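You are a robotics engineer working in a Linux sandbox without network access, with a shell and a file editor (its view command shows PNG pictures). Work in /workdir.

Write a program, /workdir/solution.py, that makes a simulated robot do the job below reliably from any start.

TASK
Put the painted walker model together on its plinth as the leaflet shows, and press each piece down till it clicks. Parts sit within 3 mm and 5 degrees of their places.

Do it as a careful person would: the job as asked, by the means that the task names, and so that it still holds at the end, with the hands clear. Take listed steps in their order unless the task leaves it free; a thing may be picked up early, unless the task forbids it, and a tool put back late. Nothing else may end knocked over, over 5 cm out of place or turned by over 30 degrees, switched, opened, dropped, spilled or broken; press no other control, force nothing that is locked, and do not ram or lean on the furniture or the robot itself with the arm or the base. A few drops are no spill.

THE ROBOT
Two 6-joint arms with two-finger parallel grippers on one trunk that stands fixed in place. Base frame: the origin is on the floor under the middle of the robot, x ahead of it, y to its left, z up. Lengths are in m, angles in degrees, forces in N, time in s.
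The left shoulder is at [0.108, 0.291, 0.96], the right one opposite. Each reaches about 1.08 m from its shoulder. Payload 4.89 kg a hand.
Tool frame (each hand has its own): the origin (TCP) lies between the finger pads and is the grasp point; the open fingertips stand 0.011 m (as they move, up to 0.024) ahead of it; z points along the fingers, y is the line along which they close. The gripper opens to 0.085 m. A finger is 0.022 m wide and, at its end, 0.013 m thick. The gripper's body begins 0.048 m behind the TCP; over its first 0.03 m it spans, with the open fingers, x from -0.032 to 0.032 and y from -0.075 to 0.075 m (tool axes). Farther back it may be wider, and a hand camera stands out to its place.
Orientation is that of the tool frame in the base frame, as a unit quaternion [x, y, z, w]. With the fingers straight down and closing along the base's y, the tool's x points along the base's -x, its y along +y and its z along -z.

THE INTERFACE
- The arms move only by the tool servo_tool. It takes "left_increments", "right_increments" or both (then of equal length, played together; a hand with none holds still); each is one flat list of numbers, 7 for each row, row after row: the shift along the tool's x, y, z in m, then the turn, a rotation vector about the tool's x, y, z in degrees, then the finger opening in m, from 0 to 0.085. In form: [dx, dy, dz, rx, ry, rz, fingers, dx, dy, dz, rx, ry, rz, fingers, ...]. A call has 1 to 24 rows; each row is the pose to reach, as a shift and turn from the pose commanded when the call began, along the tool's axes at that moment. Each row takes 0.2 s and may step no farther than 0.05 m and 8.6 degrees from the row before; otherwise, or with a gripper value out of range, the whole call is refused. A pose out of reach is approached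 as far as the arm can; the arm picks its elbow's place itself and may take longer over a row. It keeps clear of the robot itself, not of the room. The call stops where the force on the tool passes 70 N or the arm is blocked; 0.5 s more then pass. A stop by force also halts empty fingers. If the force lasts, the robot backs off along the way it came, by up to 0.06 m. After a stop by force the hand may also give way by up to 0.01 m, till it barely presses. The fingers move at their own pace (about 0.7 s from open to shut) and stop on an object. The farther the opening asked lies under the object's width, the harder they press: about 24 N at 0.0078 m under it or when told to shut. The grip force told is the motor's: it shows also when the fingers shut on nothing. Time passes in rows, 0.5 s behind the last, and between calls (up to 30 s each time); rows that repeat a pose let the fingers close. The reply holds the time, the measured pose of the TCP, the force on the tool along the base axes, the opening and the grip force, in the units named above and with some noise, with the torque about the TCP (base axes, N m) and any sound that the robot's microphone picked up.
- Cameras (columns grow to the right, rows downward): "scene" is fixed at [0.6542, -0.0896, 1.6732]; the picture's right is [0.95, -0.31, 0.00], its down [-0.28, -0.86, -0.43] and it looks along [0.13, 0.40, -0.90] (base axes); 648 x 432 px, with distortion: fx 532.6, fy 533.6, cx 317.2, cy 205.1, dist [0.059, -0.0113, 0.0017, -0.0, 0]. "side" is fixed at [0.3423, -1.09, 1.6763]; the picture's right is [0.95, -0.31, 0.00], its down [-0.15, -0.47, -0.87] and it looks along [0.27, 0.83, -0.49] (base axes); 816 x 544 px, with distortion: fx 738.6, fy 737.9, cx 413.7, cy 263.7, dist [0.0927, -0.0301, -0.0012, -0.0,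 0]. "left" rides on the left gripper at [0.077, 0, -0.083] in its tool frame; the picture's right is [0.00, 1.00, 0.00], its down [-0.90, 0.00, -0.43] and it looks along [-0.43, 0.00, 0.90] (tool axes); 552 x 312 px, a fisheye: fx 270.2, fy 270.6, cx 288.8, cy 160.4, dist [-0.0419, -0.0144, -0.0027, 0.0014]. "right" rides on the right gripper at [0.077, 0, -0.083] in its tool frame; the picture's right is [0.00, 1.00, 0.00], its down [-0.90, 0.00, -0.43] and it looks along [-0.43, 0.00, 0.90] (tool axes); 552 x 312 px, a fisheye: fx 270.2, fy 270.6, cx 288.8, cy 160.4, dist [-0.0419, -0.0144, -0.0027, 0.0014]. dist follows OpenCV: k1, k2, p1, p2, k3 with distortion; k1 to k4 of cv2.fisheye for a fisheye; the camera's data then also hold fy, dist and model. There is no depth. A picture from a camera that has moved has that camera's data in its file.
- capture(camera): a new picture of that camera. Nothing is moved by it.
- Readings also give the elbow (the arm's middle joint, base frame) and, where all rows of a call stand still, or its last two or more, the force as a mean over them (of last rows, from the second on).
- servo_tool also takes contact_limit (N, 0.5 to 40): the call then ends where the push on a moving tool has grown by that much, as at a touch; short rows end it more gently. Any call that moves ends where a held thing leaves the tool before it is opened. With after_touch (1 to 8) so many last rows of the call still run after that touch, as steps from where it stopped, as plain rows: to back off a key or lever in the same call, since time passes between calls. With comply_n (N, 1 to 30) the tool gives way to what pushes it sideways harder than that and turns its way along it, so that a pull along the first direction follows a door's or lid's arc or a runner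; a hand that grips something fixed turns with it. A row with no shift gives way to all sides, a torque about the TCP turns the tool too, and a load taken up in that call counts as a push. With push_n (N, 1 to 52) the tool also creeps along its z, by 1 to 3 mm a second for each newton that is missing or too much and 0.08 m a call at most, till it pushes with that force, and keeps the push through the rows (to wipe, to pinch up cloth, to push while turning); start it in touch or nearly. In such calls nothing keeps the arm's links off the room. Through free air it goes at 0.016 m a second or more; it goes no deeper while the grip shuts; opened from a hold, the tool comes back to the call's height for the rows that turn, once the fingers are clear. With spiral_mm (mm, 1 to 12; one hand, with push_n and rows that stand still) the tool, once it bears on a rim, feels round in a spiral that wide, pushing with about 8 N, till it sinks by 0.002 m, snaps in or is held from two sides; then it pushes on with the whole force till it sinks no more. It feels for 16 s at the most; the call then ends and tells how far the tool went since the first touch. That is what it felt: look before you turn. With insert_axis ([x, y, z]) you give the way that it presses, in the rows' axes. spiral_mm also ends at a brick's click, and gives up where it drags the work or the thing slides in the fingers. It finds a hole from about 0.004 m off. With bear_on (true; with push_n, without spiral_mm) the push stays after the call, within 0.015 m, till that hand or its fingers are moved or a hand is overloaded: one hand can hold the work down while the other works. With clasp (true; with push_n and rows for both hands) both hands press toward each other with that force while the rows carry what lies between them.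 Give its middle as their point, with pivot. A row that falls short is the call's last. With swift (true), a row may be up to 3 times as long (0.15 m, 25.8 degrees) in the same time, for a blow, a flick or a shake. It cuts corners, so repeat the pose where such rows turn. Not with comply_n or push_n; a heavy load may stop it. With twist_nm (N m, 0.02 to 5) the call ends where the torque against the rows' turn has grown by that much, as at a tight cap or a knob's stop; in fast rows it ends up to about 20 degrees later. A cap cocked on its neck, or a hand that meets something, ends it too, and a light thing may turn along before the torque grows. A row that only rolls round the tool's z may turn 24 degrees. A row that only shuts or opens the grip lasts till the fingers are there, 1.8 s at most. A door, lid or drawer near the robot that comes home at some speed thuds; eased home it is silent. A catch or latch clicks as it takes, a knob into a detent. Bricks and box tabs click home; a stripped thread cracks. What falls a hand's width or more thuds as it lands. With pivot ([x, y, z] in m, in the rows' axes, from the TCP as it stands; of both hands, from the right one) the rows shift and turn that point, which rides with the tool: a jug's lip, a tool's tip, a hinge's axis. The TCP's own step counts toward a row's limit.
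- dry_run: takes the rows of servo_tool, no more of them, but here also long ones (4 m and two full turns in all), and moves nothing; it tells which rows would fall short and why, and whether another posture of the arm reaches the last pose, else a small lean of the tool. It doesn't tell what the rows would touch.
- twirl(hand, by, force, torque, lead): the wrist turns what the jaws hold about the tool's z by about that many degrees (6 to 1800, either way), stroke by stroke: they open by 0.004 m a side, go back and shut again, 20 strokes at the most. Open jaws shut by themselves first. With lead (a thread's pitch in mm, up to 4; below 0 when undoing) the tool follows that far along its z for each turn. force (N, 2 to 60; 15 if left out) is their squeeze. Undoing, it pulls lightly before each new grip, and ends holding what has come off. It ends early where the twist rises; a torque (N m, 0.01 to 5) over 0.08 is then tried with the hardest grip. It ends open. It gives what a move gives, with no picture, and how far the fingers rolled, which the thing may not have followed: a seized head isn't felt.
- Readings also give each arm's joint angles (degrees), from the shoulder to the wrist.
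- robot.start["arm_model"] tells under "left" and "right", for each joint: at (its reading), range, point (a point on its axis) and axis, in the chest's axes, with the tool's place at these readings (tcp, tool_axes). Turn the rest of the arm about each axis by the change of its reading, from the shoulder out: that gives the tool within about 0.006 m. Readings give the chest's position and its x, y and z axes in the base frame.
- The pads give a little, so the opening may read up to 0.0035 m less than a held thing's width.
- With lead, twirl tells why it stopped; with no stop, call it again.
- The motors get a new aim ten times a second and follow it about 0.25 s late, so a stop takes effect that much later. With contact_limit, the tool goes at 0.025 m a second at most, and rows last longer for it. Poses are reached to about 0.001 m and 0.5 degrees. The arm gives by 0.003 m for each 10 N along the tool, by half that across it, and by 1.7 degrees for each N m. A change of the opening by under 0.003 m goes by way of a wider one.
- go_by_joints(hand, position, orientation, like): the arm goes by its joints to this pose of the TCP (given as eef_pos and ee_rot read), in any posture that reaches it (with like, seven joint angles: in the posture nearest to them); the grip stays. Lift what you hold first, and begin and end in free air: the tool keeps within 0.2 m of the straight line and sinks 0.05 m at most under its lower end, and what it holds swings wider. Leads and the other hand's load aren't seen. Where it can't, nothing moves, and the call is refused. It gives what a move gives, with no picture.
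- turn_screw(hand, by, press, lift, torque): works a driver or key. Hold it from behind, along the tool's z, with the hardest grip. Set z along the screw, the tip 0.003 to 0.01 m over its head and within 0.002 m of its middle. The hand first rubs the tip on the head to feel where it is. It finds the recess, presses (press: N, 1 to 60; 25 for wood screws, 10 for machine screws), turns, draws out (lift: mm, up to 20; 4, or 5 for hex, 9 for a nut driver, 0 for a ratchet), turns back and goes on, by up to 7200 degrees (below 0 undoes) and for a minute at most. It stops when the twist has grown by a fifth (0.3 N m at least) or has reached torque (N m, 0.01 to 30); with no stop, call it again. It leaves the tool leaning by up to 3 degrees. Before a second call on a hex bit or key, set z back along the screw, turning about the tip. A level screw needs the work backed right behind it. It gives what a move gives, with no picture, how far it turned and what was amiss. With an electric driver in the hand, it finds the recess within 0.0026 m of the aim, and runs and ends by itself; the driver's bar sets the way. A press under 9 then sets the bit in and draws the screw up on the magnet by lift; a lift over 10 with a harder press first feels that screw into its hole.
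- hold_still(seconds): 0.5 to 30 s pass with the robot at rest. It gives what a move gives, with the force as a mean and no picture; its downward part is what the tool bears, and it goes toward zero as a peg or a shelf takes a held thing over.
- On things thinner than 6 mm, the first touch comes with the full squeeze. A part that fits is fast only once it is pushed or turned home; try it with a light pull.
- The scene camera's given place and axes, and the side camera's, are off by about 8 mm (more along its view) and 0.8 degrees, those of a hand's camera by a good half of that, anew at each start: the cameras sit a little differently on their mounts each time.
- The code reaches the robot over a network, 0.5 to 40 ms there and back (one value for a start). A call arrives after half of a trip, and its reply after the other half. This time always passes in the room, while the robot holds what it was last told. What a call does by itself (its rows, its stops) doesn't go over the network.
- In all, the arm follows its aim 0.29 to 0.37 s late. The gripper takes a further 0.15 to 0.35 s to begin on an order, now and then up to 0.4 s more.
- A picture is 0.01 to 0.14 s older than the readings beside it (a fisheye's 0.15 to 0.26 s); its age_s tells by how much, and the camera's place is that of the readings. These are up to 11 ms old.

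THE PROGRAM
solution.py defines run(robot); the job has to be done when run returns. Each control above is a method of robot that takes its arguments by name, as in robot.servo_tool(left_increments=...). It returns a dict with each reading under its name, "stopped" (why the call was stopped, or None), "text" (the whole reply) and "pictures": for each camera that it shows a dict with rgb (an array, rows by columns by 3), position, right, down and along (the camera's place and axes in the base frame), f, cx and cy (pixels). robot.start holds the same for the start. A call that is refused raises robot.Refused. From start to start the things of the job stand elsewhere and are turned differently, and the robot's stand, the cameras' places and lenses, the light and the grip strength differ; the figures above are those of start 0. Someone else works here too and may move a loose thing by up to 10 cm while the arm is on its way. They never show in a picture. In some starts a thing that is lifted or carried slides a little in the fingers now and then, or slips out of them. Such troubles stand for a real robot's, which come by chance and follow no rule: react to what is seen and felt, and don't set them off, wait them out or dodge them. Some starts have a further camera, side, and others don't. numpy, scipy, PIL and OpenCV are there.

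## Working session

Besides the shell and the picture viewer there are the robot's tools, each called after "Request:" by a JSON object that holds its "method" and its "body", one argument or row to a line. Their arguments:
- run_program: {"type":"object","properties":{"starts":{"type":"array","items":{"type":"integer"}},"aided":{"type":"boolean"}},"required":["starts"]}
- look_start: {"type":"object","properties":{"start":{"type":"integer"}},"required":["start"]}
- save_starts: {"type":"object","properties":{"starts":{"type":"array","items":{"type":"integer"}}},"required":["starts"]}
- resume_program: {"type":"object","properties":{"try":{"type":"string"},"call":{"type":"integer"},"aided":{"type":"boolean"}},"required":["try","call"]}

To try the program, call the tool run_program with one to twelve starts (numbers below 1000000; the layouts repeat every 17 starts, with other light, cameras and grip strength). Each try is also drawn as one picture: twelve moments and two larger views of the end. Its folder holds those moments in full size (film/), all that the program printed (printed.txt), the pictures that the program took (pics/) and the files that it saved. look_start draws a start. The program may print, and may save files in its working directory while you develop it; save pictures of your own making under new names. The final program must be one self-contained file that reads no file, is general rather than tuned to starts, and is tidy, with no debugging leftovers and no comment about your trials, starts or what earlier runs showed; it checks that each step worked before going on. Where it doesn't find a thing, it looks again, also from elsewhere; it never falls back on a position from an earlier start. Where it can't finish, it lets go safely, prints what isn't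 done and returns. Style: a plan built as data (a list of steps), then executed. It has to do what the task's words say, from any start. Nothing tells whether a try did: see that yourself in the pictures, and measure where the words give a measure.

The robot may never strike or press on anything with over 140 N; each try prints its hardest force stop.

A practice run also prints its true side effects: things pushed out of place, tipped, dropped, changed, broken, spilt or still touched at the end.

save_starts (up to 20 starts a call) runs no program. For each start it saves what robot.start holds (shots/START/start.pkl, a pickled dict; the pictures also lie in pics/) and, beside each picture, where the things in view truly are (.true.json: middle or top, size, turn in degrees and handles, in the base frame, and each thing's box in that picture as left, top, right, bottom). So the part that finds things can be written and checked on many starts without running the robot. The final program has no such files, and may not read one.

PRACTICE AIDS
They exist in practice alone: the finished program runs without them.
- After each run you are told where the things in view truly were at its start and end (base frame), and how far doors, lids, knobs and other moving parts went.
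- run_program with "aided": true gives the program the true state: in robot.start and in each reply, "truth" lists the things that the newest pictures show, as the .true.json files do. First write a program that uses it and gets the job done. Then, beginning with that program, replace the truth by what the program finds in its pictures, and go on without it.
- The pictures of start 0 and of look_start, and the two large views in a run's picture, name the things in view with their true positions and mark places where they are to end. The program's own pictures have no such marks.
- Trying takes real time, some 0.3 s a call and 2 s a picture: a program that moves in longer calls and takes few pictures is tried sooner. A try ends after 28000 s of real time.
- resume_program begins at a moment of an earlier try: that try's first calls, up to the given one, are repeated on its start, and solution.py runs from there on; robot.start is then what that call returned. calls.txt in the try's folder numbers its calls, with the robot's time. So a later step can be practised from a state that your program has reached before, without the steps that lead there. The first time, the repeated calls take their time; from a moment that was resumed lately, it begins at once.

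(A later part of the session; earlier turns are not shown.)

```bash
cd /workdir/src; cat 90_job.py
```

```text
# --------------------------------------------------------------------------------------
# The job
# --------------------------------------------------------------------------------------

# The middle and half size of the stretch that the arms reach, at about the height of a table.
WORKSPACE = pose((700, 0, 740)), (400, 800)

# Heading, slant and distance of the looks at the plinth; places beside it to look at.
PLINTH_TOUR = ((0, 5, 220), (-50, 45, 190), (-100, 25, 220), (-150, 5, 190),
               (50, 25, 190), (100, 10, 220), (150, 35, 190))
BESIDE = (-20, 80), (170, 0)
BEYOND = (170, 210), (-20, 230), (-230, 210), (-230, 0)
AROUND = (-140, 25), (-50, 25), (0, 0), (50, 25), (140, 25)
OUTSKIRTS = (-390, -20), (-390, 210), (0, -60), (320, 100)

# Where to try beside the aim, in the tool's axes, when a part stands on the rim of its stud.
NUDGES = (0, 0), (0, 0), (1.5, 0), (-1.5, 0), (0, 1.3), (0, -1.3), (3, 0), (-3, 0)
TRIES = 7

# The rating from which a sighting is taken for a part.
SURE = 0.37


class Stuck(Exception):
    """A step can't be done."""


def share_out(sightings, pieces):
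    """Give each piece the best sighting of its kind that no better one overlaps; an upright one is
    preferred. Also tells which leave a doubt: weak ones, those from one picture, and close rivals."""
    chosen, doubtful = {}, []
    ranking = sorted(sightings, key=lambda sighting: -sighting.rating - 0.27 / (3 + angle(sighting.pose[:3, 2], Z)))
    for sighting in ranking:
        waiting = [piece for piece in pieces if piece.kind is sighting.kind and piece not in chosen]
        if waiting and not any(sighting.overlaps(other.kind.shape, other.pose) for other in chosen.values()):
            chosen[waiting[0]] = sighting
    for best in chosen.values():
        others = [other for other in chosen.values() if other is not best]
        rivals = [rival for rival in ranking
                  if rival.kind is best.kind and rival.rating > best.rating - 0.12 and rival not in chosen.values()
                  and not rival.agrees(best.pose, 6, 20)
                  and not any(rival.overlaps(other.kind.shape, other.pose) for other in others)]
        if rivals or best.rating < SURE + 0.07 or best.witnesses < 2:
            doubtful += [best, *rivals[:1]]
    return chosen, doubtful


class Job:
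    def __init__(self, robot):
        self.robot, self.room = robot, Room()
        self.arms = [Arm(robot, side) for side in ("left", "right")]
        self.first_views, self.first_places, self.kinds_seen = [], None, set()

    @property
    def fitter(self):
        return self.arms[0]

    # Moving and looking

    def park(self, arm):
        home = pose(arm.shoulder + (390, 30 * arm.sign, 140)) @ DOWN
        if norm(arm.tool[:3, 3] - home[:3, 3]) > 20:
            arm.move(arm.within_reach(raised(arm.tool, max(home[2, 3] - 80 - arm.tool[2, 3], 0))), home)

    def go(self, arm, goal, land=True, margins=(14, 60)):
        """Travel through free air to the goal, or to above it, with the other arm out of the way."""
        self.park(self.arms[arm is self.fitter])
        for margin in margins:
            first, last = self.room.route(arm, goal, margin)
            if not arm.move(first, first, last, last, *[goal] * land, rest=2):
                return
            #@ LOG('bump', tool=arm.tool, goal=goal)
            arm.move(arm.within_reach(raised(arm.tool, 40)))
        raise Stuck("the arm's way is blocked")

    def look_at(self, arm, point, distance, heading=0, slant=15):
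        points = self.room.obstacles()
        for T in arm.vantages(point, distance, heading, slant):
            if self.room.is_clear(arm, T, points, 20, 50):
                self.go(arm, T)
                return arm.look()
        return self.look_at(arm, point, distance + 40, heading, slant) if distance < 700 else arm.look()

    def look_over(self, places, heading=0):
        return [self.look_at(self.fitter, apply(self.room.site, (x, y, 20)), 260, heading) for x, y in places]

    # Finding the plinth

    def spot_plinth(self, pictures):
        """Where the room's cameras seem to show the plinth, the likeliest first."""
        sightings = []
        for view in map(View, pictures):
            guesses = Overview([view], *WORKSPACE, 4).guesses(PLINTH.shape, UPRIGHT, 360, 3)
            sightings += [Sighting(PLINTH, T, (6, 6, 20, 0.01, 0.01, 5)).examine([view], []) for _, T in guesses]
        return sorted(sightings, key=lambda sighting: -sighting.rating)[:3]

    def confirm_plinth(self, rough):
        """Look at the plinth from close by, with the arm that reaches it best."""
        self.room.plinth = rough.pose
        self.arms.sort(key=lambda arm: -arm.posture(arm.facing(rough.middle))[0])
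        view = self.look_at(self.fitter, rough.middle, 230, 0, 5)
        overviews = (Overview([view], raised(rough.pose, level), (160, 160), 3) for level in (-15, 0, 15))
        sightings = [Sighting(PLINTH, T, (6, 6, 10, 0.01, 0.01, 5)).examine([view], [])
                     for overview in overviews for _, T in overview.guesses(PLINTH.shape, UPRIGHT, 360, 2)]
        for sighting in sightings:
            view.balance = white_balance([view], sighting.pose)
            sighting.examine([view], [], around(3))
        best = max(sightings, key=lambda sighting: sighting.rating, default=Sighting(PLINTH, rough.pose))
        #@ LOG('plinth', rough=rough.pose, pose=best.pose, rating=best.rating)
        self.room.plinth = best.pose
        return best.rating > 0.4

    def tour_plinth(self):
        """Look at the plinth from all round, and true the fitting hand's camera on it. Tells
        whether all the pictures show it in one place."""
        room, arm = self.room, self.fitter
        views = [self.look_at(arm, apply(room.plinth, SAND * Z), distance, heading, slant)
                 for heading, slant, distance in PLINTH_TOUR] + self.look_over(BESIDE)
        correction = calibrate(views, room.plinth)
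        if correction is None:
            return False
        site = raised(room.plinth, correction[6])
        balance = white_balance(views, site)
        for view in views:
            view.balance = balance
        poses = [align(PLINTH.shape, T, views, [], ON_TABLE, starts=around(4, 2)) for T in (site, site @ turn(180 * Z))]
        plinth = max(poses, key=lambda T: rate(PLINTH.shape, T, views, []))
        #@ LOG('tour', ratings=np.round([rate(PLINTH.shape, plinth, [view], []) for view in views], 2))
        if min(rate(PLINTH.shape, plinth, [view], []) for view in views) < 0.4:
            return False
        room.plinth, arm.mount, arm.balance, self.first_views = plinth, correction[:6], balance, views
        #@ LOG('calibrated', correction=correction, plinth=room.plinth, side=arm.side, balance=balance)
        return True

    def find_plinth(self):
        cameras = [name for name in ("scene", "side") if name in self.robot.start["pictures"]]
        pictures = [self.robot.start["pictures"][name] for name in cameras]
        for _ in range(4):
            if any(map(self.confirm_plinth, self.spot_plinth(pictures))) and self.tour_plinth():
                return
            for arm in self.arms:
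                self.park(arm)
            pictures = [self.robot.capture(camera=name)["pictures"][name] for name in cameras]
        raise Stuck("the plinth was not found")

    def track_model(self, views, others):
        """Follow small shifts of the model. Tells whether the views show it there."""
        room = self.room
        poses = [align(room.model, room.plinth, views, others, (2, 2, 0.01, 0.01, 0.01, 1), starts=starts)
                 for starts in (around(0, 0), around(3))]
        rating, plinth = max(((rate(room.model, T, views, others), T) for T in poses), key=lambda fit: fit[0])
        #@ LOG('model', was=room.plinth, plinth=plinth, rating=rating)
        if rating > 0.3:
            room.plinth = plinth
        return rating > 0.3

    def find_model(self):
        """Look for the model again, all round its last place."""
        room = self.room
        for heading in (0, 90, -90):
            views = [self.look_at(self.fitter, room.plinth[:3, 3], 380, heading + side, 15) for side in (-40, 40)]
            guesses = Overview(views, room.plinth, (180, 180), 3).guesses(PLINTH.shape, UPRIGHT, 360, 4)
            poses = [room.plinth] + [T for _, T in guesses]
            poses = [align(room.model, T, views, [], ON_TABLE, starts=around(4)) for T in poses]
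            ratings = [rate(room.model, T, views, []) for T in poses]
            #@ LOG('refound', was=room.plinth, plinth=poses[np.argmax(ratings)], rating=max(ratings))
            if max(ratings) > 0.3:
                room.plinth = poses[np.argmax(ratings)]
                return
        raise Stuck("the plinth was not found again")

    def true_camera(self, arm):
        """True the other hand's camera on the model, whose place is known."""
        room = self.room
        view = self.look_at(arm, apply(room.plinth, SAND * Z), 240)
        seen = align(room.model, room.plinth, [view], room.loose(), (4, 4, 4, 0.5, 0.5, 0.5), view.pose, around(3, 3))
        arm.mount = untwist(inv(view.told) @ room.plinth @ inv(seen) @ view.pose)
        view.remount(arm.mount)
        arm.balance = white_balance([view], room.plinth)
        #@ LOG('calibrated', correction=arm.mount, plinth=room.plinth, side=arm.side, balance=arm.balance)

    # Finding the parts

    def earlier_views(self, kind, T):
        """The first pictures of the table, unless they may show a part of the kit at this pose."""
        vacant = kind in self.kinds_seen and self.first_places.query(apply(T, kind.shape.middle))[0] > 25
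        return self.first_views if vacant else ()

    def sightings_of(self, kind, overviews, rests, count):
        """The likeliest places of a kind of part, lying in any of these ways."""
        known = self.room.things()
        guesses = [(score, rest, T) for overview in overviews for rest in rests
                   for score, T in overview.guesses(kind.shape, rest, kind.period if rest is UPRIGHT else 360, count)]
        guesses.sort(key=lambda guess: -guess[0])
        likely = (Sighting(kind, T, ON_TABLE if rest is UPRIGHT else ASKEW, self.earlier_views(kind, T))
                  for score, rest, T in guesses if score > 0.25 * guesses[0][0])
        apart = (sighting for sighting in likely if self.room.off_leaflet(sighting.middle[None]) > 0
                 and not any(sighting.overlaps(*thing) for thing in known))
        return [sighting.examine(overviews[0].views, known) for sighting in itertools.islice(apart, count)]

    def identify(self, pieces, sightings, views):
        """Share the sightings out among the pieces, with closer looks where there is a doubt."""
        headings, looked = (0, 100, -100), []
        for _ in range(6):
            before = len(looked)
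            for point in (sighting.middle for sighting in share_out(sightings, pieces)[1]):
                looks = [number for number, other in enumerate(looked) if norm(point - other) < 40]
                if len(looks) < len(headings) and max(looks, default=-1) < before:
                    looked.append(point)
                    views.append(self.look_at(self.fitter, point, 180, headings[len(looks)], 30))
            for sighting in sightings:
                if any(norm(sighting.middle - point) < 60 for point in looked[before:]):
                    sighting.examine(views, self.room.things())
            #@ LOG('looked', n=len(looked) - before)
        #@ for piece, sighting in share_out(sightings, pieces)[0].items(): LOG('found', name=piece.kind.name, pose=sighting.pose, rating=sighting.rating, rivals=sorted([(s.rating, s.pose) for s in sightings if s.kind is piece.kind], key=lambda r: -r[0])[:4])
        return share_out(sightings, pieces)[0]

    def find_parts(self):
        room, views = self.room, self.first_views + self.look_over(BEYOND)
        room.leaflet = leaflet_in(views, room.plinth)
        site, half_size = room.site @ pose(100 * Y), (430, 280)
        room.set_clutter(clutter_in(views, site, half_size))
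        #@ LOG('leaflet', foot=inv(room.plinth) @ room.leaflet, clutter=len(room.clutter))
        overview, kinds = Overview(views, site, half_size), dict.fromkeys(piece.kind for piece in room.pieces)
        sightings = [sighting for kind in kinds for sighting in self.sightings_of(kind, [overview], [UPRIGHT], 12)]
        for piece, sighting in self.identify(room.pieces, sightings, views).items():
            if sighting.rating > SURE:
                piece.pose, piece.rating = sighting.pose, sighting.rating
        room.set_clutter(room.clutter)
        room.table = ConvexHull(room.points()[:, :2]).equations
        self.first_places = cKDTree(room.points())
        self.kinds_seen = set(kinds) - {piece.kind for piece in room.pieces if piece.pose is None}

    def search_in(self, piece, views, site, half_size, least, fallen=True):
        """Look for a piece in these views, standing or `fallen`: on the table, the plinth or its stud."""
        room, kind = self.room, piece.kind
        overviews = [Overview(views, site, half_size), Overview(views, raised(room.plinth, SAND), (76, 60))]
        sightings = self.sightings_of(kind, overviews, [UPRIGHT], 16)
        sightings += self.sightings_of(kind, overviews, kind.falls if fallen else (), 24)
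        sightings += [sighting.tilted(22 * way).examine(views, room.things()) for way in compass(60)
                      for sighting in sorted(sightings, key=lambda sighting: -sighting.rating)[:2]]
        sightings += [Sighting(kind, raised(room.seat(piece), z), ASKEW).examine(views, room.things())
                      for z in (0, 3.5, 7)]
        best = self.identify([piece], sightings, views)[piece]
        if best.rating > least:
            piece.pose, piece.rating = best.pose, best.rating
            room.set_clutter(room.clutter)

    def strays(self, views, near):
        """The loose pieces round a place that the views no longer show where they were."""
        for piece in self.room.pieces:
            if piece.pose is not None and norm(piece.pose[:3, 3] - near) < 150:
                seen = Sighting(piece.kind, piece.pose).examine(views, self.room.things(but=piece))
                #@ LOG('neighbour', name=piece.kind.name, was=piece.pose, pose=seen.pose, rating=seen.rating, expected=piece.rating)
                if seen.rating < 0.6 * piece.rating or not seen.agrees(piece.pose, 3, 8):
                    piece.lose(piece.pose[:3, 3])
                    yield piece

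    def search(self, piece):
        """Look for a lost piece from all round where it was last, then all over the table. Its
        neighbours may have been knocked or moved too."""
        room, views = self.room, []
        if piece.near is not None:
            near = np.r_[piece.near[:2], room.level]
            views = [self.look_at(self.fitter, near, 280, heading, slant) for heading, slant in AROUND]
            if norm(near - room.plinth[:3, 3]) < 100 and not self.track_model(views, room.loose()):
                self.find_model()
            for lost in [piece, *self.strays(views, near)]:
                site = pose((*lost.near[:2], room.level))
                self.search_in(lost, views, site, (150, 150), max(SURE - 0.03, 0.7 * lost.rating))
        for heading, fallen in ((0, piece.near is not None), (75, True)):
            if piece.pose is None:
                views += self.look_over(BESIDE + BEYOND + OUTSKIRTS, heading)
                self.search_in(piece, views, room.site @ pose(90 * Y), (530, 320), SURE - 0.03, fallen)
        if piece.pose is None:
            raise Stuck(f"the {piece.kind.name} was not found")

    # Handling

    def pick_up(self, piece, grasp, trusting):
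        """Take the piece, if it is still where it was seen. Tells whether the hand holds it."""
        arm, kind, others = grasp.arm, piece.kind, self.room.things(but=piece)
        hold = inv(grasp.take) @ piece.pose
        if arm.mount is None:
            self.true_camera(arm)
        arm.opening = grasp.opening
        self.go(arm, arm.within_reach(backed(grasp.take, 65)))
        seen = Sighting(kind, piece.pose).examine([arm.look()], others, starts=around(4))
        #@ LOG('pregrasp', name=kind.name, was=piece.pose, pose=seen.pose, rating=seen.rating, expected=piece.rating, cost=grasp.cost, take=grasp.take, opening=grasp.opening, side=arm.side)
        there = seen.agrees(piece.pose, 4, 10) and seen.rating > 0.6 * piece.rating
        T = seen.pose if there else piece.pose
        piece.lose(T[:3, 3])
        if not (there or trusting):
            return False
        take = T @ inv(hold)
        take = raised(take, max(self.room.level + 1 - lowest(gripper(int(grasp.width)), take), 0))
        if not arm.move(take, pace=5, rest=1, contact_limit=8):
            arm.settle(take, 1)
            arm.set_fingers(0)
            #@ LOG('closed', width=arm.width, expected=grasp.width, tool=arm.tool, take=take, force=arm.force)
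            if abs(arm.width - grasp.width) < 4.5:
                doubt = (2, 2, 0.2, 0.5, 0.5, 3) if stands(T) else (2, 2, 1, 3, 3, 3)
                taken = inv(arm.tool) @ align(kind.shape, T, [arm.look()], others, doubt, starts=around(2))
                arm.load, arm.sounds = Load(kind.shape, arm.width, taken, taken), ""
                #@ LOG('inhand', hold=arm.load.hold, planned=hold)
                return True
            arm.set_fingers(grasp.opening)
        #@ LOG('missed', tool=arm.tool, take=take, force=arm.force)
        self.room.setbacks.append(take)
        arm.move(arm.within_reach(backed(take, 65)), pace=15)
        return False

    def check_hold(self, arm):
        """See whether the part has slid in the fingers; gives the view."""
        view, load, across = arm.look(), arm.load, arm.tool[:3, 1]
        level = unit(np.cross(across, -Z))
        pads = pose(arm.tool[:3, 3], np.c_[level, across, np.cross(level, across)])
        slides = lattice([0], [0], range(-3, 19, 3), [0], range(-10, 11, 5), [0]).reshape(-1, 6)
        doubt = 0.4, 0.4, 6, 0.7, 3, 1.5
        T = align(load.shape, arm.tool @ load.taken, [view], self.room.things(), doubt, pads, slides)
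        #@ LOG('hover', hold=inv(arm.tool) @ T, before=load.hold, rating=rate(load.shape, T, [view], self.room.things()), width=arm.width)
        load.hold = inv(arm.tool) @ T
        return view

    def take_aim(self, arm):
        """See how the part sits in the fingers and where the model stands."""
        view = self.check_hold(arm)
        return self.track_model([view], [(arm.load.shape, arm.tool @ arm.load.hold), *self.room.loose()])

    def let_go(self, arm, opening):
        arm.load = None
        arm.move(pose(arm.force * (0.15, 0.15, 0.3)) @ arm.tool)
        arm.set_fingers(opening)
        #@ LOG('released', tool=arm.tool, force=arm.force)
        arm.move(arm.within_reach(backed(arm.tool, 30)), pace=10)
        arm.move(arm.within_reach(backed(arm.tool, 35)), rest=2)

    def set_down(self, piece, arm, goal, opening):
        """Carry the held piece to a pose on the table and leave it there."""
        self.go(arm, raised(goal, 28) @ inv(arm.load.hold))
        self.check_hold(arm)
        leave = goal @ inv(arm.load.hold)
        if not arm.move(raised(leave, 5), pace=5, contact_limit=3):
            arm.move(raised(leave, -3), pace=1, contact_limit=3)
        #@ LOG('setdown', tool=arm.tool, leave=leave, force=arm.force)
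        self.let_go(arm, opening)
        piece.lose(goal[:3, 3])
        piece.tumbles += not stands(goal)
        if angle(goal[:3, 2], Z) < 1 and abs(goal[2, 3] - self.room.level) < 1:
            piece.pose = goal

    def press(self, arm, leave):
        """Press the held part down toward its seat. Tells whether it is home."""
        if "snap" not in arm.sounds:
            arm.move(raised(leave, -3), pace=1, contact_limit=6)
            #@ LOG('touch', tool=arm.tool, leave=leave, force=arm.force, sounds=arm.sounds, width=arm.width)
        if "snap" not in arm.sounds and arm.tool[2, 3] - leave[2, 3] < 4:
            arm.move(raised(arm.tool, -8), pace=1, contact_limit=18)
            #@ LOG('press', tool=arm.tool, leave=leave, force=arm.force, sounds=arm.sounds, width=arm.width)
        return "snap" in arm.sounds or abs(arm.tool[2, 3] - leave[2, 3]) < 1.5

    def insert(self, arm, place):
        """Bring the held part to this pose on the plinth and press it home. Tells whether that worked."""
        def leave():
            return self.room.plinth @ place @ inv(arm.load.hold)

        def hover(height):
            """Above the seat and a little outward, to pass the walls of the model."""
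            return self.room.plinth @ pose((*0.1 * place[:2, 3], height)) @ place @ inv(arm.load.hold)

        if norm((arm.tool - leave())[:3, 3]) < STUD + 2 and self.press(arm, leave()):
            return True
        self.go(arm, hover(25), land=False)
        if not self.take_aim(arm):
            self.find_model()
            self.go(arm, hover(25), land=False)
        for nudge in NUDGES:
            arm.move(hover(18), pace=5, rest=2, contact_limit=6)
            self.take_aim(arm)
            aim = leave() @ pose((*nudge, 0))
            above = raised(aim, STUD + 1.5)
            if not arm.move(above, pace=4, rest=1, contact_limit=6):
                arm.settle(above, 0.45)
            elif arm.tool[2, 3] > above[2, 3] + 4:
                #@ LOG('blocked', tool=arm.tool, leave=leave())
                break
            #@ LOG('above', tool=arm.tool, leave=leave(), nudge=nudge)
            if self.press(arm, aim):
                return True
        return False

    def is_seated(self, arm, piece):
        """Whether the picture shows the piece at its place."""
        room, view = self.room, arm.look()
        self.track_model([view], room.loose())
        seen = Sighting(piece.kind, room.seat(piece), (1, 1, 1, 1, 1, 2)).examine([view], room.things(but=piece))
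        #@ LOG('fitted', name=piece.kind.name, goal=room.seat(piece), seen=seen.pose, rating=seen.rating)
        return seen.rating > 0.25 and seen.agrees(room.seat(piece), 3, 5)

    def empty_hand(self, piece, grasp):
        """After a slip: a part that has only turned in the fingers is laid down where it was taken."""
        arm = grasp.arm
        piece.lose(arm.tool[:3, 3])
        arm.move(arm.within_reach(raised(arm.tool, 40)), rest=2)
        if arm.width > 1.5:
            #@ LOG('stillheld', width=arm.width)
            self.go(arm, arm.within_reach(raised(grasp.take, 60)), margins=(45, 60))
            arm.move(grasp.take, pace=4, contact_limit=3)
            self.let_go(arm, grasp.opening)
            piece.lose(grasp.take[:3, 3])

    def handle(self, piece, grasp, trusting):
        """Move a piece once, as the grasp tells."""
        room, origin = self.room, piece.pose
        arm, goal = grasp.arm, grasp.carried(origin)
        place = inv(room.plinth) @ goal
        #@ LOG('plan', name=piece.kind.name, fitting=grasp.fits, tilt=angle(origin[:3, 2], Z), left=angle(goal[:3, 2], Z), at=origin, to=goal, cost=grasp.cost)
        if not self.pick_up(piece, grasp, trusting):
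            return
        try:
            if not grasp.fits:
                self.set_down(piece, arm, goal, grasp.release)
            elif self.insert(arm, place):
                self.let_go(arm, grasp.release)
                piece.fitted = True
                if not self.is_seated(arm, piece):
                    piece.lose(goal[:3, 3])
            else:
                room.setbacks.append(grasp.leave)
                self.set_down(piece, arm, origin, grasp.opening)
        except Slipped:
            #@ LOG('slipped', tool=arm.tool, sounds=arm.sounds)
            self.empty_hand(piece, grasp)

    def work_on(self, piece, next_grasp):
        """Handle a loose piece for as long as there is a next grasp; look for it whenever it is lost."""
        before = None
        for _ in range(TRIES):
            if piece.pose is None and not piece.fitted:
                self.search(piece)
            grasp = not piece.fitted and next_grasp(piece)
            if not grasp:
                return
            unmoved = before is not None and before.agrees(piece.pose, 3, 7)
            before = Sighting(piece.kind, piece.pose)
            self.handle(piece, grasp, trusting=unmoved)

    def gather(self):
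        """Bring far parts within reach while the model is too low to be in the arm's way."""
        room, arms = self.room, self.arms
        for piece in room.pieces:
            self.work_on(piece, lambda far: not within_easy_reach(self.fitter, far) and room.shifting(arms, far))

    def fit(self, piece):
        """Put a piece in its place, if need be by way of a better spot, or once its neighbours are off."""
        room, arms = self.room, self.arms
        for anyhow in (False, True, True):
            self.work_on(piece, lambda _: (room.fitting(self.fitter, piece, piece.pose) or room.shifting(arms, piece)
                                           or anyhow and room.freeing(arms, piece)))
            if piece.fitted:
                return
            for other in room.pieces:
                if other is not piece and other.pose is not None and piece.pose is not None:
                    self.work_on(other, lambda near: room.clearing(arms, near, piece))
        raise Stuck(f"the {piece.kind.name} could not be put in its place")

    def inspect(self):
        room = self.room
        views = [self.look_at(self.fitter, apply(room.plinth, 90 * Z), 260, heading, 35) for heading in (-60, 60)]
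        if not self.track_model(views, []):
            raise Stuck("the model does not look as the leaflet shows it")

    def leave_off(self):
        """Put down what is still held, and take the hands clear."""
        for arm in self.arms:
            if arm.load:
                with contextlib.suppress(Slipped):
                    fall = lowest(arm.load.shape, arm.tool @ arm.load.hold) - self.room.level
                    arm.move(raised(arm.tool, -fall - 3), pace=4, contact_limit=3)
                    self.let_go(arm, arm.width + 8)
            self.park(arm)


@dataclass
class Step:
    name: str
    action: callable
    arguments: tuple = ()


def make_plan(job):
    fits = [Step(f"fit the {piece.kind.name}", job.fit, (piece,)) for piece in job.room.pieces]
    return [Step("find the plinth", job.find_plinth),
            Step("find the parts", job.find_parts),
            Step("gather the far parts", job.gather),
            *fits[:2],
            Step("gather the far parts that were hemmed in", job.gather),
            *fits[2:],
            Step("look the model over", job.inspect)]


def run(robot):
    job = Job(robot)
    #@ globals()['JOB'] = job
    plan = make_plan(job)
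    for number, step in enumerate(plan):
        try:
            step.action(*step.arguments)
        except (Stuck, robot.Refused) as reason:
            print(f"Stopped: {reason}. Not done: {', '.join(step.name for step in plan[number:])}.")
            break
    job.leave_off()
```

```bash
cd /workdir/dev; cat state.py; cat lib.py; python3 ev.py 032_start16 found,looked,plan,slipped 280 400 | cut -c1-220; python3 ev.py 032_start6 found,looked,plan,slipped 420 540 | cut -c1-220; ls /workdir/runs/032_start16
```

```text
"""a Room and Arms rebuilt from a run's events (no pictures needed)"""
from lib import *
class Fake:
    def __init__(s,start): s.start=start
def state(folder,upto=1e9):
    log=pickle.load(open('/workdir/runs/'+folder+'/log.pkl','rb'));E=pickle.load(open('/workdir/runs/'+folder+'/events.pkl','rb'))
    room=Room();arms=[Arm(Fake(log[0][2]),s) for s in('left','right')];first=True;planned=False;cur=None
    for w,i,d in E:
        if i>upto:break
        if w=='calibrated' and first: first=False;arms.sort(key=lambda a:a.side!=d['side'])
        if w in('calibrated','model','refound') and d.get('rating',1)>.3: room.plinth=d['plinth']
        if w=='leaflet': room.leaflet=room.plinth@d['foot']
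        if w=='found' and not planned: min((p for p in room.pieces if p.kind.name==d['name']),key=lambda p:p.pose is not None).pose=d['pose']
        elif w=='found': cur.pose=d['pose']
        if w=='plan':
            if not planned: room.table=ConvexHull(room.points()[:,:2]).equations
            planned=True;c=[p for p in room.pieces if p.kind.name==d['name'] and not p.fitted]
            cur=min(c,key=lambda p:1e6 if p.pose is None else norm((p.pose-d['at'])[:3,3]));last=d
        if w=='setdown': cur.pose=last['to']
        if w=='fitted': cur.fitted=True;cur.pose=None
    return room,arms,cur
import glob, pickle, os, sys, time, json
_src = ''.join(open(f).read() for f in sorted(glob.glob('/workdir/src/[0-9]*.py')))
import re
os.makedirs('/tmp/b%d' % os.getpid(), exist_ok=True); open('/tmp/b%d/built.py' % os.getpid(), 'w').write(_src.replace('#@ globals', 'globals').replace('#@ self.raw', 'self.raw'))
sys.path.insert(0, '/tmp/b%d' % os.getpid())
from built import *
np.set_printoptions(precision=2, suppress=True, linewidth=200)
def load(folder):
    log = pickle.load(open(folder + '/log.pkl', 'rb'))
    files = sorted(glob.glob(folder + '/pics/*.png'), key=lambda f: int(os.path.basename(f).split('_')[0]))
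    rest = [f for f in files if not os.path.basename(f).startswith('000_')]
    for name, kw, o in log:
        for cam, p in o.get('pictures', {}).items():
            f = f'{folder}/pics/000_{cam}.png' if name == 'start' else rest.pop(0)
            assert cam in f, (cam, f)
            p['file'] = f
    return log
def pic(p):
    if 'rgb' not in p: p['rgb'] = np.ascontiguousarray(cv2.imread(p['file'])[..., ::-1])
    return p
def tool_of(o, side): return pose(1000 * np.array(o[side + '_eef_pos']), Rotation.from_quat(o[side + '_ee_rot']).as_matrix())
def survey(st):
    log = load(f'/workdir/runs/{"008" if st < 12 else "009"}_start{st}')
    V = []; last = None
    for name, kw, o in log:
        if name == 'capture':
            cam = kw['camera']; p = pic(o['pictures'][cam])
            if cam == 'scene': V.append(View(p)); continue
            M = inv(tool_of(log[0][2], cam)) @ camera_pose(log[0][2]['pictures'][cam])
            tool = pose(tool_of(last, cam)[:3, 3], (camera_pose(p) @ inv(M))[:3, :3])
            V.append(View(p, tool @ M, (gripper(85), tool)))
        else: last = o
    return log[0][2], V[0], V[1:]
NAMES = {'walker plinth': (plinth(), 0), 'red leg': (leg('red'), 3), 'yellow leg': (leg('yellow'), 3), 'hip block': (hip(), 0), 'green torso': (torso(), .3),
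  'cream cockpit': (cockpit(), -.6), 'black engine': (engine(), 0), 'copper exhaust pipe': (pipe(), 0), 'drill arm': (arm(-1), 21.6), 'claw arm': (arm(1), 21.3),
  'red shoulder dome': (dome('red'), 0), 'yellow shoulder dome': (dome('yellow'), 0), 'white signal pod': (pod(), 0), 'radar dish': (dish(), 0)}
SH = {k: Shape(v[0]) for k, v in NAMES.items()}
def true_things(truth):
    return [(t['name'], pose(1000 * np.array(t['centre']) * [1, 1, 0] + 740 * Z) @ turn(t['yaw'] * Z) @ pose(NAMES[t['name']][1] * Y)) for t in truth if t['name'] in NAMES]
def draw(v, things, k=2, mask=False, col=(255, 0, 255)):
    im = cv2.resize(v.rgb[..., ::-1], None, fx=k, fy=k, interpolation=cv2.INTER_CUBIC)
    if mask:
        m = cv2.resize(v.free, None, fx=k, fy=k, interpolation=cv2.INTER_NEAREST) == 0
        im[m] = im[m] * 0.7 + (60, 30, 0)
    for s, T in things:
        P = edges_in(v, s, T, [t for t in things if t[1] is not T])[0]
        for u in (v.project(P) + .5) * k - .5 if len(P) else []: cv2.circle(im, tuple((u * 8).round().astype(int)), 6, col, -1, cv2.LINE_AA, 3)
    return im
def sheet(ims, w, f='/workdir/v/a.png'):
    ims = list(ims)
    while len(ims) % w: ims.append(np.zeros_like(ims[0]))
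    cv2.imwrite(f, np.vstack([np.hstack(ims[i:i + w]) for i in range(0, len(ims), w)]))
def views_of(folder):
    """{log index: View} for the hand pictures of a job run, with its calibration"""
    log = load(folder); E = pickle.load(open(folder + '/events.pkl', 'rb')); V = {}; last = log[0][2]
    cal = {d['side']: d for w, i, d in E if w == 'calibrated'}
    for i, (name, kw, o) in enumerate(log):
        if name == 'capture' and kw['camera'] in ('left', 'right'):
            cam = kw['camera']; V[i] = (o['pictures'][cam], cam, last)
        elif name != 'capture' and 'text' in o: last = o
    def get(i):
        p, cam, last = V[max(k for k in V if k <= i)]; pic(p)
        M = inv(tool_of(log[0][2], cam)) @ camera_pose(log[0][2]['pictures'][cam])
        tool = pose(tool_of(last, cam)[:3, 3], (camera_pose(p) @ inv(M))[:3, :3])
        v = View(p, tool @ M, (gripper(int(np.clip(1000 * last[cam + '_grip_width'], 0, 85))), tool), cal[cam]['balance'] if cam in cal else 1)
        if cam in cal: v.remount(cal[cam]['correction'])
        v.tool = tool
        return v
    return log, E, get
303 looked n=1
305 looked n=1
308 looked n=1
308 looked n=0
308 looked n=0
308 looked n=0
308 found radar dish 0.23 at (885.0 144.6 762.6) tilt 154 ['0.22@12', '0.18@14', '0.18@4']
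334 looked n=2
339 looked n=2
345 looked n=2
348 looked n=1
350 looked n=1
352 looked n=1
352 found radar dish 0.07 at (876.3 1.2 740.8) tilt 0 ['0.07@0', '0.05@80', '0.05@729']
378 looked n=2
382 looked n=2
387 looked n=2
390 looked n=1
390 looked n=0
390 looked n=0
390 found radar dish 0.07 at (889.7 7.8 740.8) tilt 0 ['0.13@136', '0.12@135', '0.09@91']
420 looked n=1
420 looked n=0
420 looked n=0
420 looked n=0
420 found signal pod 0.76 at (842.8 123.9 740.4) tilt 0 ['0.76@1', '0.76@1', '0.76@1']
420 plan name=radar dish fitting=False tilt=0.0 left=60.0 at=(796.5 576.8 740.4) to=(851.6 184.7 796.0) cost=0.0
445 looked n=1
447 looked n=1
450 looked n=1
450 looked n=0
450 looked n=0
450 looked n=0
450 found radar dish 0.24 at (851.0 159.5 760.5) tilt 137 ['0.23@0', '0.20@13', '0.16@16']
473 looked n=1
479 looked n=2
482 looked n=1
484 looked n=1
484 looked n=0
484 looked n=0
484 found radar dish 0.08 at (878.9 1.1 740.4) tilt 0 ['0.08@0', '0.07@14', '0.07@861']
510 looked n=2
516 looked n=2
520 looked n=2
523 looked n=1
525 looked n=1
525 looked n=0
525 found radar dish 0.03 at (896.5 -161.6 740.4) tilt 0 ['0.10@336', '0.10@332', '0.08@331']
calls.txt
events.pkl
film
film.png
log.pkl
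pics
printed.txt
solution.py
```

```bash
cd /workdir/src; cat 70_arm.py 80_room.py
```

```text
# --------------------------------------------------------------------------------------
# The arms
# --------------------------------------------------------------------------------------

UPPER_ARM, FOREARM, ARM_RADIUS = 425, 392, 66
DOWN = turn(180 * Y)
LENS_SLANT = 25.5
LENS = pose((77, 0, -83)) @ turn(-LENS_SLANT * Y)


def raised(T, by):
    return pose(by * Z) @ T


def backed(T, by):
    return T @ pose(-by * Z)


class Slipped(Exception):
    """The part has left the fingers, or has turned in them."""


@dataclass
class Load:
    """What a hand holds: its shape, its width between the pads, and its pose in the tool's
    frame, as it was taken and as it is now."""
    shape: Shape
    width: float
    taken: np.ndarray
    hold: np.ndarray


class Arm:
    """One arm with its gripper and camera, and its latest readings."""

    def __init__(self, robot, side):
        self.robot, self.side = robot, side
        self.sign = 1 if side == "left" else -1
        self.shoulder = 1000 * np.asarray(robot.start["chest position"]) + (60, 420 * self.sign, 0)
        self.sounds = ""
        self.note(robot.start)
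        self.opening, self.load = 85, None
        self.lens = inv(self.tool) @ camera_pose(robot.start["pictures"][side])
        self.mount, self.balance = None, 1

    def note(self, reply):
        rotation = Rotation.from_quat(reply[f"{self.side}_ee_rot"]).as_matrix()
        self.tool = pose(1000 * np.asarray(reply[f"{self.side}_eef_pos"]), rotation)
        self.width = 1000 * reply[f"{self.side}_grip_width"]
        self.force = np.asarray(reply[f"{self.side}_contact_force"])
        self.sounds += "".join(line for line in reply["text"].splitlines() if line.startswith("heard"))

    def wrist(self, T):
        """For a pose of the tool: the three corners of the wrist from the forearm's end on, as
        seen from the shoulder."""
        last = backed(T, 242)[:3, 3] - self.shoulder
        swing = np.arctan2(last[1], last[0]) + self.sign * np.arcsin(min(134 / norm(last[:2]), 1))
        hinge = np.array([-np.sin(swing), np.cos(swing), 0])
        middle = last - 100 * unit(np.cross(T[:3, 2], hinge))
        return middle + 134 * self.sign * hinge, middle, last

    def posture(self, T):
        """For a pose of the tool: how much reach is to spare, and the angle of the last joint."""
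        first, middle, last = self.wrist(T)
        return UPPER_ARM + FOREARM - norm(first), bearing(((middle - last) @ T[:3, 0], (last - middle) @ T[:3, 1]))

    def spine(self, T):
        """For a pose of the tool: points along the middle of the forearm and the wrist."""
        first, middle, last = self.wrist(T)
        span, way = norm(first), unit(first)
        along = min((UPPER_ARM ** 2 - FOREARM ** 2 + span ** 2) / (2 * span), UPPER_ARM)
        elbow = along * way + np.sqrt(UPPER_ARM ** 2 - along ** 2) * unit(Z - way[2] * way)
        links = np.linspace(elbow, first, 12), np.linspace(first, middle, 5), np.linspace(middle, last, 4)
        return self.shoulder + np.concatenate(links)

    def reaches(self, T, spare=2):
        reach, roll = self.posture(T)
        return reach >= spare and abs(roll) < 168

    def within_reach(self, T):
        """The same pose, drawn toward the shoulder if it lies too far out."""
        short = max(2 - self.posture(T)[0], 0)
        return pose(1.1 * short * unit((self.shoulder - T[:3, 3]) * (1, 1, 0))) @ T

    def facing(self, point, heading=0, lean=0):
        """The tool at a point with its fingers down, leaning away from the shoulder, then turned."""
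        return pose(point) @ turn((bearing(point - self.shoulder) + heading) * Z) @ turn(-lean * Y) @ DOWN

    def line(self, start, goal, pace=44):
        """Poses from start to goal that begin and end slowly and keep the last joint in its range."""
        roll = self.posture(goal)[1] - self.posture(start)[1]
        swing = untwist(inv(start) @ goal @ turn(-roll * Z))[3:]
        shift = goal[:3, 3] - start[:3, 3]
        count = int(np.ceil(max(norm(shift) / pace, norm(swing + roll * Z) / 7.8, 0.1)))
        speeds = np.r_[0.5, np.ones(count - 1), 0.4, 0.1] if pace > 10 and count > 1 else np.ones(count)
        return [self.within_reach(pose(shift * s) @ start @ turn(swing * s) @ turn(roll * s * Z))
                for s in np.cumsum(speeds) / speeds.sum()]

    def move(self, *goals, pace=44, rest=0, **options):
        """Go through these poses, `pace` mm a row, and rest some rows. Tells why it stopped, if it did."""
        corners = [self.tool, *goals]
        poses = [T for start, goal in zip(corners, goals) for T in self.line(start, goal, pace)]
        poses += [corners[-1]] * rest
        origin = self.tool
        for first in range(0, len(poses), 22):
            batch = poses[first:first + 22]
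            rows = [np.r_[untwist(inv(origin) @ T), self.opening] / (1000, 1000, 1000, 1, 1, 1, 1000) for T in batch]
            reply = self.robot.servo_tool(**{f"{self.side}_increments": np.ravel(rows).tolist()}, **options)
            self.note(reply)
            if self.load and (self.width < self.load.width - 6 or "left the tool" in (reply["stopped"] or "")):
                self.load = None
                raise Slipped
            if reply["stopped"]:
                return reply["stopped"]
            origin = batch[-1]
        return None

    def settle(self, goal, slack):
        """Correct the tool's place till it reads within `slack` of the goal."""
        for _ in range(3):
            if norm(self.tool[:2, 3] - goal[:2, 3]) < slack and abs(self.tool[2, 3] - goal[2, 3]) < 0.8:
                break
            self.move(goal, rest=1)

    def set_fingers(self, opening):
        self.opening = min(opening, 85)
        self.move(rest=5)

    def look(self):
        picture = self.robot.capture(camera=self.side)["pictures"][self.side]
        tool = pose(self.tool[:3, 3], (camera_pose(picture) @ inv(self.lens))[:3, :3])
        view = View(picture, tool @ self.lens, (gripper(int(np.clip(self.width, 0, 85))), tool), self.balance)
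        if self.mount is not None:
            view.remount(self.mount)
        return view

    def vantages(self, point, distance, heading, slant):
        """Poses from which the camera sees a point, those most like the wish first."""
        options = sorted(itertools.product(range(-150, 151, 25), range(-25, 66, 10)),
                         key=lambda option: abs(option[0] - heading) + 3 * abs(option[1] - slant))
        for h, s in options:
            T = self.facing(point, h, s - LENS_SLANT) @ turn(-LENS_SLANT * Y) @ pose(-distance * Z) @ inv(LENS)
            if self.reaches(T, 15):
                yield T


# --------------------------------------------------------------------------------------
# Taking hold
# --------------------------------------------------------------------------------------

LEANS = (0, 12, -12, 24, -24, 35, -35, 43, -43, 50, -50, 56, -56)


@dataclass
class Grasp:
    """A way to move a piece: the tool's pose and opening to take it, and those to leave it,
    on the table or, if it `fits`, on the model."""
    cost: float
    arm: Arm
    width: float
    take: np.ndarray
    opening: float
    leave: np.ndarray = None
    release: float = None
    fits: bool = False

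    def carried(self, T):
        """Where a part is left that was taken at T."""
        return self.leave @ inv(self.take) @ T


def stands(T):
    return angle(T[:3, 2], Z) < 10


def lowest(shape, T):
    return apply(T, shape.corners)[:, 2].min()


def handholds(kind, T, leans=LEANS):
    """Ways to hold a part that stands at T: the tool's poses that come to the same, the width
    between the pads, and a cost."""
    for grip, flip, lean in itertools.product(kind.grips, (0, 180) if kind.period else (0,), leans):
        for bite in (5 + min(abs(lean) / 7, 6), 4)[:1 + (abs(lean) > 40)]:
            tilt = np.radians(abs(lean))
            pads = pose((grip.x, grip.y, grip.low + bite * np.cos(tilt) + 11 * np.sin(tilt)))
            axes = turn((grip.bearing - 90 + flip) * Z) @ turn(lean * Y) @ DOWN
            hold = backed(pads @ axes, fingertip(grip.width) - bite)
            cost = abs(lean) / 12 + 2 * kind.grips.index(grip) + 2 * (bite == 4)
            yield [T @ twin @ hold for twin in kind.twins], grip.width, cost


def compass(step):
    return [turn(yaw * Z)[:3, 0] for yaw in range(0, 360, step)]


def hinges(kind, T):
    """The level lines across a fallen part, about which it has toppled."""
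    ways = [T[:3, :3] @ way for way in compass(90 if kind.period else 15)]
    flattest = min(abs(way[2]) for way in ways)
    return [way for way in ways if abs(way[2]) < flattest + 0.1]


def pinches(kind, T, level, ways, slack, depths=(8,)):
    """The same as `handholds` for a part at any pose over a table at this level, closing along any
    of these ways, with the tips so deep past its middle. The pads meet it opposite each other, to
    within `slack`."""
    cloud, centroid = apply(T, kind.shape.cloud), apply(T, kind.shape.centroid)
    floor = max(lowest(kind.shape, T), level) + 1.5
    for way, lean, along, depth in itertools.product(ways, LEANS, (-12, -6, 0, 8, 16), depths):
        x = unit(np.cross(way, -Z))
        tips = pose(centroid + along * T[:3, 2], np.c_[x, way, np.cross(x, way)]) @ turn(lean * Y) @ pose(depth * Z)
        tips = raised(tips, max(floor - apply(tips, lattice((-11, 11), (-30, 30), [0]))[..., 2].min(), 0))
        local = apply(inv(tips), cloud)
        beside = np.maximum(np.abs(local[:, 0]) - 11, local[:, 2])
        surely, maybe = local[beside < -2], local[beside < 2]
        if len(surely) < 12 or local[:, 2].min() < -55:
            continue
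        low, high = surely[:, 1].min(), surely[:, 1].max()
        left, right = surely[surely[:, 1] < low + 1.5], surely[surely[:, 1] > high - 1.5]
        askew = cKDTree(left[:, ::2]).query(right[:, ::2])[0].min()
        vague = np.ptp(maybe[:, 1]) - (high - low)
        if max(askew, vague + 1) < slack and high - low < 82:
            tool = tips @ pose((0, (low + high) / 2, -fingertip(high - low)))
            lever = norm(apply(inv(tips), centroid)[::2] + (0, 8))
            yield [tool], high - low, abs(lean) / 24 + vague + max(askew - 4, 0) + lever / 5


def righting(shape, hold, width, tumbles):
    """How to set a held part on the table at the origin, as upright as the hand allows, or else
    on its side: the tool's pose, and a cost for the tilt and the fall that are left. The hand
    leans farther for a part that has been let go aslant before."""
    centred = pose(-shape.middle * (1, 1, 0))
    tool, hand = centred @ inv(hold), whole_hand(int(width))
    clear = np.where(hand.corners[:, 2] < -30, 7, 1.1)
    options = []
    for most in np.array((40, 48, 56, 64)) + 20 * (tumbles % 3):
        tilt = max(angle(tool[:3, 2], -Z) - most, 0)
        tilt = max(tilt, 90) if tilt > 60 else tilt
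        back = turn(tilt * unit(np.cross(tool[:3, 2], -Z)))
        part = lowest(shape, back @ centred)
        fall = max(part - (apply(back @ tool, hand.corners)[:, 2] - clear).min(), 0)
        cost = tilt / 2 + 1.5 * fall + (angle((back @ tool)[:3, 2], -Z) / 40) ** 2
        options.append((raised(back @ tool, fall - part), cost))
    return min(options, key=lambda option: option[1])


# --------------------------------------------------------------------------------------
# What is known of the room, and how to move in it
# --------------------------------------------------------------------------------------

@dataclass(eq=False)
class Piece:
    """A part of the kit. Its pose is None unless it is known to lie loose; `near` is where
    to look for it first; `tumbles` tells how often it was let go aslant."""
    kind: Kind
    place: np.ndarray
    pose: np.ndarray = None
    rating: float = 0
    near: np.ndarray = None
    fitted: bool = False
    tumbles: int = 0

    def lose(self, near):
        self.pose, self.near, self.fitted = None, near, False


def within_easy_reach(arm, piece):
    holds = handholds(piece.kind, piece.pose, LEANS[:3]) if stands(piece.pose) else ()
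    return any(arm.reaches(T) for poses, _, _ in holds for T in poses)


@cache
def model_of(pieces):
    solids = [moved(piece.place, solid) for piece in pieces for solid in piece.kind.shape.solids]
    return Shape(PLINTH.shape.solids + solids)


def much_alike(T, U):
    """Whether two poses of the tool put the fingers in much the same place."""
    between = inv(T) @ U
    return norm(between[:3, 3]) < 15 and angle(between[:3, 2], Z) < 15 and abs(between[1, 1]) > 0.87


class Room:
    """Where things are. `clutter` holds points on things that are not of the kit, and `setbacks`
    the poses of the tool at which a part could not be taken or fitted."""

    def __init__(self):
        self.pieces = [Piece(kind, pose(place)) for kind, place in LEAFLET]
        self.plinth = self.leaflet = self.table = None
        self.clutter, self.setbacks = np.zeros((0, 3)), []

    @property
    def level(self):
        return self.plinth[2, 3]

    @property
    def site(self):
        """The place of the plinth, with axes square to the leaflet once that is known."""
        return pose(self.plinth[:3, 3], (self.plinth if self.leaflet is None else self.leaflet)[:3, :3])

    @property
    def model(self):
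        """The shape of the plinth with all that is fitted on it."""
        return model_of(tuple(piece for piece in self.pieces if piece.fitted))

    def seat(self, piece):
        return self.plinth @ piece.place

    def loose(self, but=None):
        return [(piece.kind.shape, piece.pose) for piece in self.pieces if piece.pose is not None and piece is not but]

    def things(self, but=None):
        """The (shape, pose) of all that is in a known place."""
        fitted = [(piece.kind.shape, self.seat(piece)) for piece in self.pieces if piece.fitted and piece is not but]
        return [(PLINTH.shape, self.plinth), *fitted, *self.loose(but)]

    def points(self, but=None):
        return np.concatenate([apply(T, shape.cloud) for shape, T in self.things(but)])

    def obstacles(self):
        return np.r_[self.points(), self.clutter[::3]]

    def set_clutter(self, points):
        self.clutter = points[cKDTree(self.points()[:, :2]).query(points[:, :2])[0] > 9]

    @staticmethod
    def gaps(shape, T, points, far):
        """The distances of those points from a shape that are nearer than `far`."""
        local = apply(inv(T), points)
        local = local[((local > shape.corners.min(0) - far) & (local < shape.corners.max(0) + far)).all(1)]
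        gaps = shape.clearance(local)
        return gaps[gaps < far]

    def off_leaflet(self, points):
        """How far these points keep from the leaflet, which leans back from its foot."""
        if self.leaflet is None:
            return np.inf
        _, y, z = apply(inv(self.leaflet), points).T
        return np.maximum(0.52 * z - 0.85 * y, z - 260).min()

    def elbow_room(self, arm, T, points):
        """How far the forearm and the wrist keep from the table, the leaflet and these points."""
        spine = arm.spine(T)
        high = points[points[:, 2] > spine[:, 2].min() - ARM_RADIUS - 60]
        return cdist(spine, high).min(initial=min(spine[:, 2].min() - self.level, self.off_leaflet(spine))) - ARM_RADIUS

    def intrusion(self, arm, hand, T):
        """A cost for reaching into the clutter: mild at its fringe, which may be bare table, and
        steep farther in."""
        spine = arm.spine(T)
        high = self.clutter[self.clutter[:, 2] > spine[:, 2].min() - ARM_RADIUS]
        count = len(self.gaps(hand, T, self.clutter, 3)) + np.sum(cdist(spine, high).min(0) < ARM_RADIUS)
        return min(np.sqrt(count) / 2, 6) + max(count - 250, 0) / 10

    def is_clear(self, arm, T, points, margin, height):
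        """Whether the arm, the hand and its load keep a margin from all, and a height over the table."""
        bodies = [(whole_hand(int(np.clip(max(arm.opening, arm.width), 0, 85))), T)]
        bodies += [(arm.load.shape, T @ arm.load.hold)] if arm.load else []
        corners = np.concatenate([apply(U, shape.corners) for shape, U in bodies])
        return (corners[:, 2].min() > self.level + height
                and min(self.off_leaflet(corners), self.elbow_room(arm, T, points)) > margin
                and not any(len(self.gaps(shape, U, points, margin)) for shape, U in bodies))

    def strain(self, arm, T, opening, points, withdrawn):
        """How awkward it is to have the tool at a pose with this opening, and `withdrawn` from
        there; inf if it can't be."""
        hand = whole_hand(int(opening))
        if not arm.reaches(T) or apply(T, hand.corners[hand.corners[:, 2] < -30])[:, 2].min() < self.level + 6:
            return np.inf
        gap = min(self.gaps(hand, withdrawn(T, by), points, 7).min(initial=7) for by in (0, 22, 45))
        space = min(min(self.elbow_room(arm, U, points), self.off_leaflet(apply(U, hand.corners)) - 4)
                    for U in (T, withdrawn(T, 65)))
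        if gap < 0.5 or space < 0:
            return np.inf
        reach, roll = arm.posture(T)
        intrusion = max(self.intrusion(arm, hand, U) for U in (T, withdrawn(T, 50)))
        return ((7 - gap) ** 2 / 8 + max(4 - space / 4, 0) + max(1 - reach / 20, 0) + abs(roll) / 200
                + intrusion + 5 * sum(much_alike(T, U) for U in self.setbacks))

    def easiest(self, arm, poses, width, margins, points):
        """Of some poses of the tool, and margins beside the part: the least strain, its pose and opening."""
        best = np.inf, None, None
        for T in sorted(poses, key=lambda T: abs(arm.posture(T)[1])):
            shut = self.strain(arm, T, width, points, raised) if abs(arm.posture(T)[1]) / 200 < best[0] else np.inf
            for rank, margin in enumerate(margins):
                if rank + shut < best[0]:
                    opening = min(width + 2 * margin, 85)
                    strain = rank + max(shut, self.strain(arm, T, opening, points, backed))
                    best = min(best, (strain, T, opening), key=lambda option: option[0])
        return best

    def takes(self, arm, piece, holds):
        """Those holds on a piece that the arm can come to."""
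        points = self.points(but=piece)
        for poses, width, cost in holds:
            near = points[(norm(points - poses[0][:3, 3], axis=1) < 330) | (points[:, 2] > self.level + 70)]
            strain, take, opening = self.easiest(arm, poses, width, (9, 5, 2.5), near)
            if strain < np.inf:
                yield Grasp(cost + strain + 3 * (opening < width + 6), arm, width, take, opening)

    def fitting(self, arm, piece, T):
        """The best way to take a piece from T straight to its seat, if there is one."""
        points, grasps = self.points(but=piece), []
        for grasp in self.takes(arm, piece, handholds(piece.kind, T, LEANS[:3])) if stands(T) else ():
            poses = [self.seat(piece) @ twin @ inv(T) @ grasp.take for twin in piece.kind.twins]
            strain, grasp.leave, grasp.release = self.easiest(arm, poses, grasp.width, (5, 2.5), points)
            grasp.cost += strain + angle(grasp.take[:3, 2], -Z) / 3
            grasp.fits = True
            grasps += [grasp] * (grasp.leave is not None)
        return min(grasps, key=lambda grasp: grasp.cost, default=None)

    def free_spots(self, fitter, piece, near):
        """Places well inside the table where a piece can wait within the fitting arm's reach."""
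        spots = apply(self.site, lattice(np.arange(-400, 400, 15), np.arange(-100, 400, 15), [0]).reshape(-1, 3))
        inside = -(spots[:, :2] @ self.table[:, :2].T + self.table[:, 2]).max(1)
        crowd = cKDTree(np.r_[self.points(but=piece), self.clutter][:, :2])
        shape = piece.kind.shape
        space = crowd.query(spots[:, :2])[0] - norm((shape.corners - shape.middle)[:, :2], axis=1).max()
        reach = np.array([fitter.posture(fitter.facing(spot + 40 * Z))[0] for spot in spots])
        appeal = np.minimum(space, 40) + np.minimum(inside, 50) / 2 + np.minimum(reach, 50) / 5
        appeal -= norm(spots - near, axis=1) / 40
        appeal[(space < 8) | (inside < 0) | (reach < 20)] = -np.inf
        for _ in range(6):
            if appeal.max() > -np.inf:
                spot = spots[appeal.argmax()]
                appeal[norm(spots - spot, axis=1) < 40] = -np.inf
                yield spot

    def shifting(self, arms, piece, away=(0, 0, 0)):
        """The best way to stand a piece on a free spot about so far away."""
        kind, T, options = piece.kind, piece.pose, []
        holds = list(handholds(kind, T) if stands(T) else pinches(kind, T, self.level, hinges(kind, T), 4))
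        for arm in arms:
            for grasp in self.takes(arm, piece, holds):
                tool, cost = righting(kind.shape, inv(grasp.take) @ T, grasp.width, piece.tumbles)
                grasp.cost += cost + 6 * arms.index(arm)
                options.append((grasp, tool))
        return self.placing(arms[0], piece, options, T[:3, 3] + away)

    def freeing(self, arms, piece):
        """The best way to lift a piece from a tight or far place by any hold, and lay it down as it lay."""
        kind, T = piece.kind, piece.pose
        holds = list(pinches(kind, T, self.level, compass(15), 9, (8, -6)))
        foot = np.r_[apply(T, kind.shape.middle)[:2], lowest(kind.shape, T)]
        options = [(grasp, pose(-foot) @ grasp.take) for arm in arms for grasp in self.takes(arm, piece, holds)]
        return self.placing(arms[0], piece, options, foot)

    def placing(self, fitter, piece, options, near):
        """Of some grasps, each with the tool's pose to leave the piece at the origin: the best
        that brings it to a free spot. If it then stands, it can be fitted from there."""
        T, points = piece.pose, self.points(but=piece)
        options = sorted(options, key=lambda option: option[0].cost)[:10]
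        best, least = None, np.inf
        for (grasp, tool), (rank, spot) in itertools.product(options, enumerate(self.free_spots(fitter, piece, near))):
            if grasp.cost + rank / 3 + 2.5 < least:
                poses = [pose(spot) @ turn(yaw * Z) @ tool for yaw in range(0, 360, 30)]
                strain, leave, release = self.easiest(grasp.arm, poses, grasp.width, (8, 4), points)
                move = replace(grasp, cost=grasp.cost + rank / 3 + strain, leave=leave, release=release)
                if move.cost < least and (not stands(move.carried(T)) or self.fitting(fitter, piece, move.carried(T))):
                    best, least = move, move.cost
        return best

    def clearing(self, arms, other, piece):
        """The best way to move another piece off, if it lies close by this one."""
        def gap(T):
            return cdist(apply(piece.pose, piece.kind.shape.cloud[::4]), apply(T, other.kind.shape.cloud[::4])).min()

        grasp = gap(other.pose) < 35 and self.shifting(arms, other, 150 * unit((other.pose - piece.pose)[:3, 3]))
        return grasp if grasp and gap(grasp.carried(other.pose)) > gap(other.pose) + 10 else None

    def route(self, arm, goal, margin):
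        """The corners of a way to the goal: up, across and down, no higher than it need be."""
        points = self.obstacles()
        for height in min(arm.tool[2, 3], goal[2, 3]) + np.arange(0, 260, 15):
            first, last = (arm.within_reach(raised(T, max(height - T[2, 3], 0))) for T in (arm.tool, goal))
            way = first, last, *arm.line(first, last, 20)
            if all(self.is_clear(arm, T, points, margin, margin + 11) for T in way):
                break
        return first, last
```

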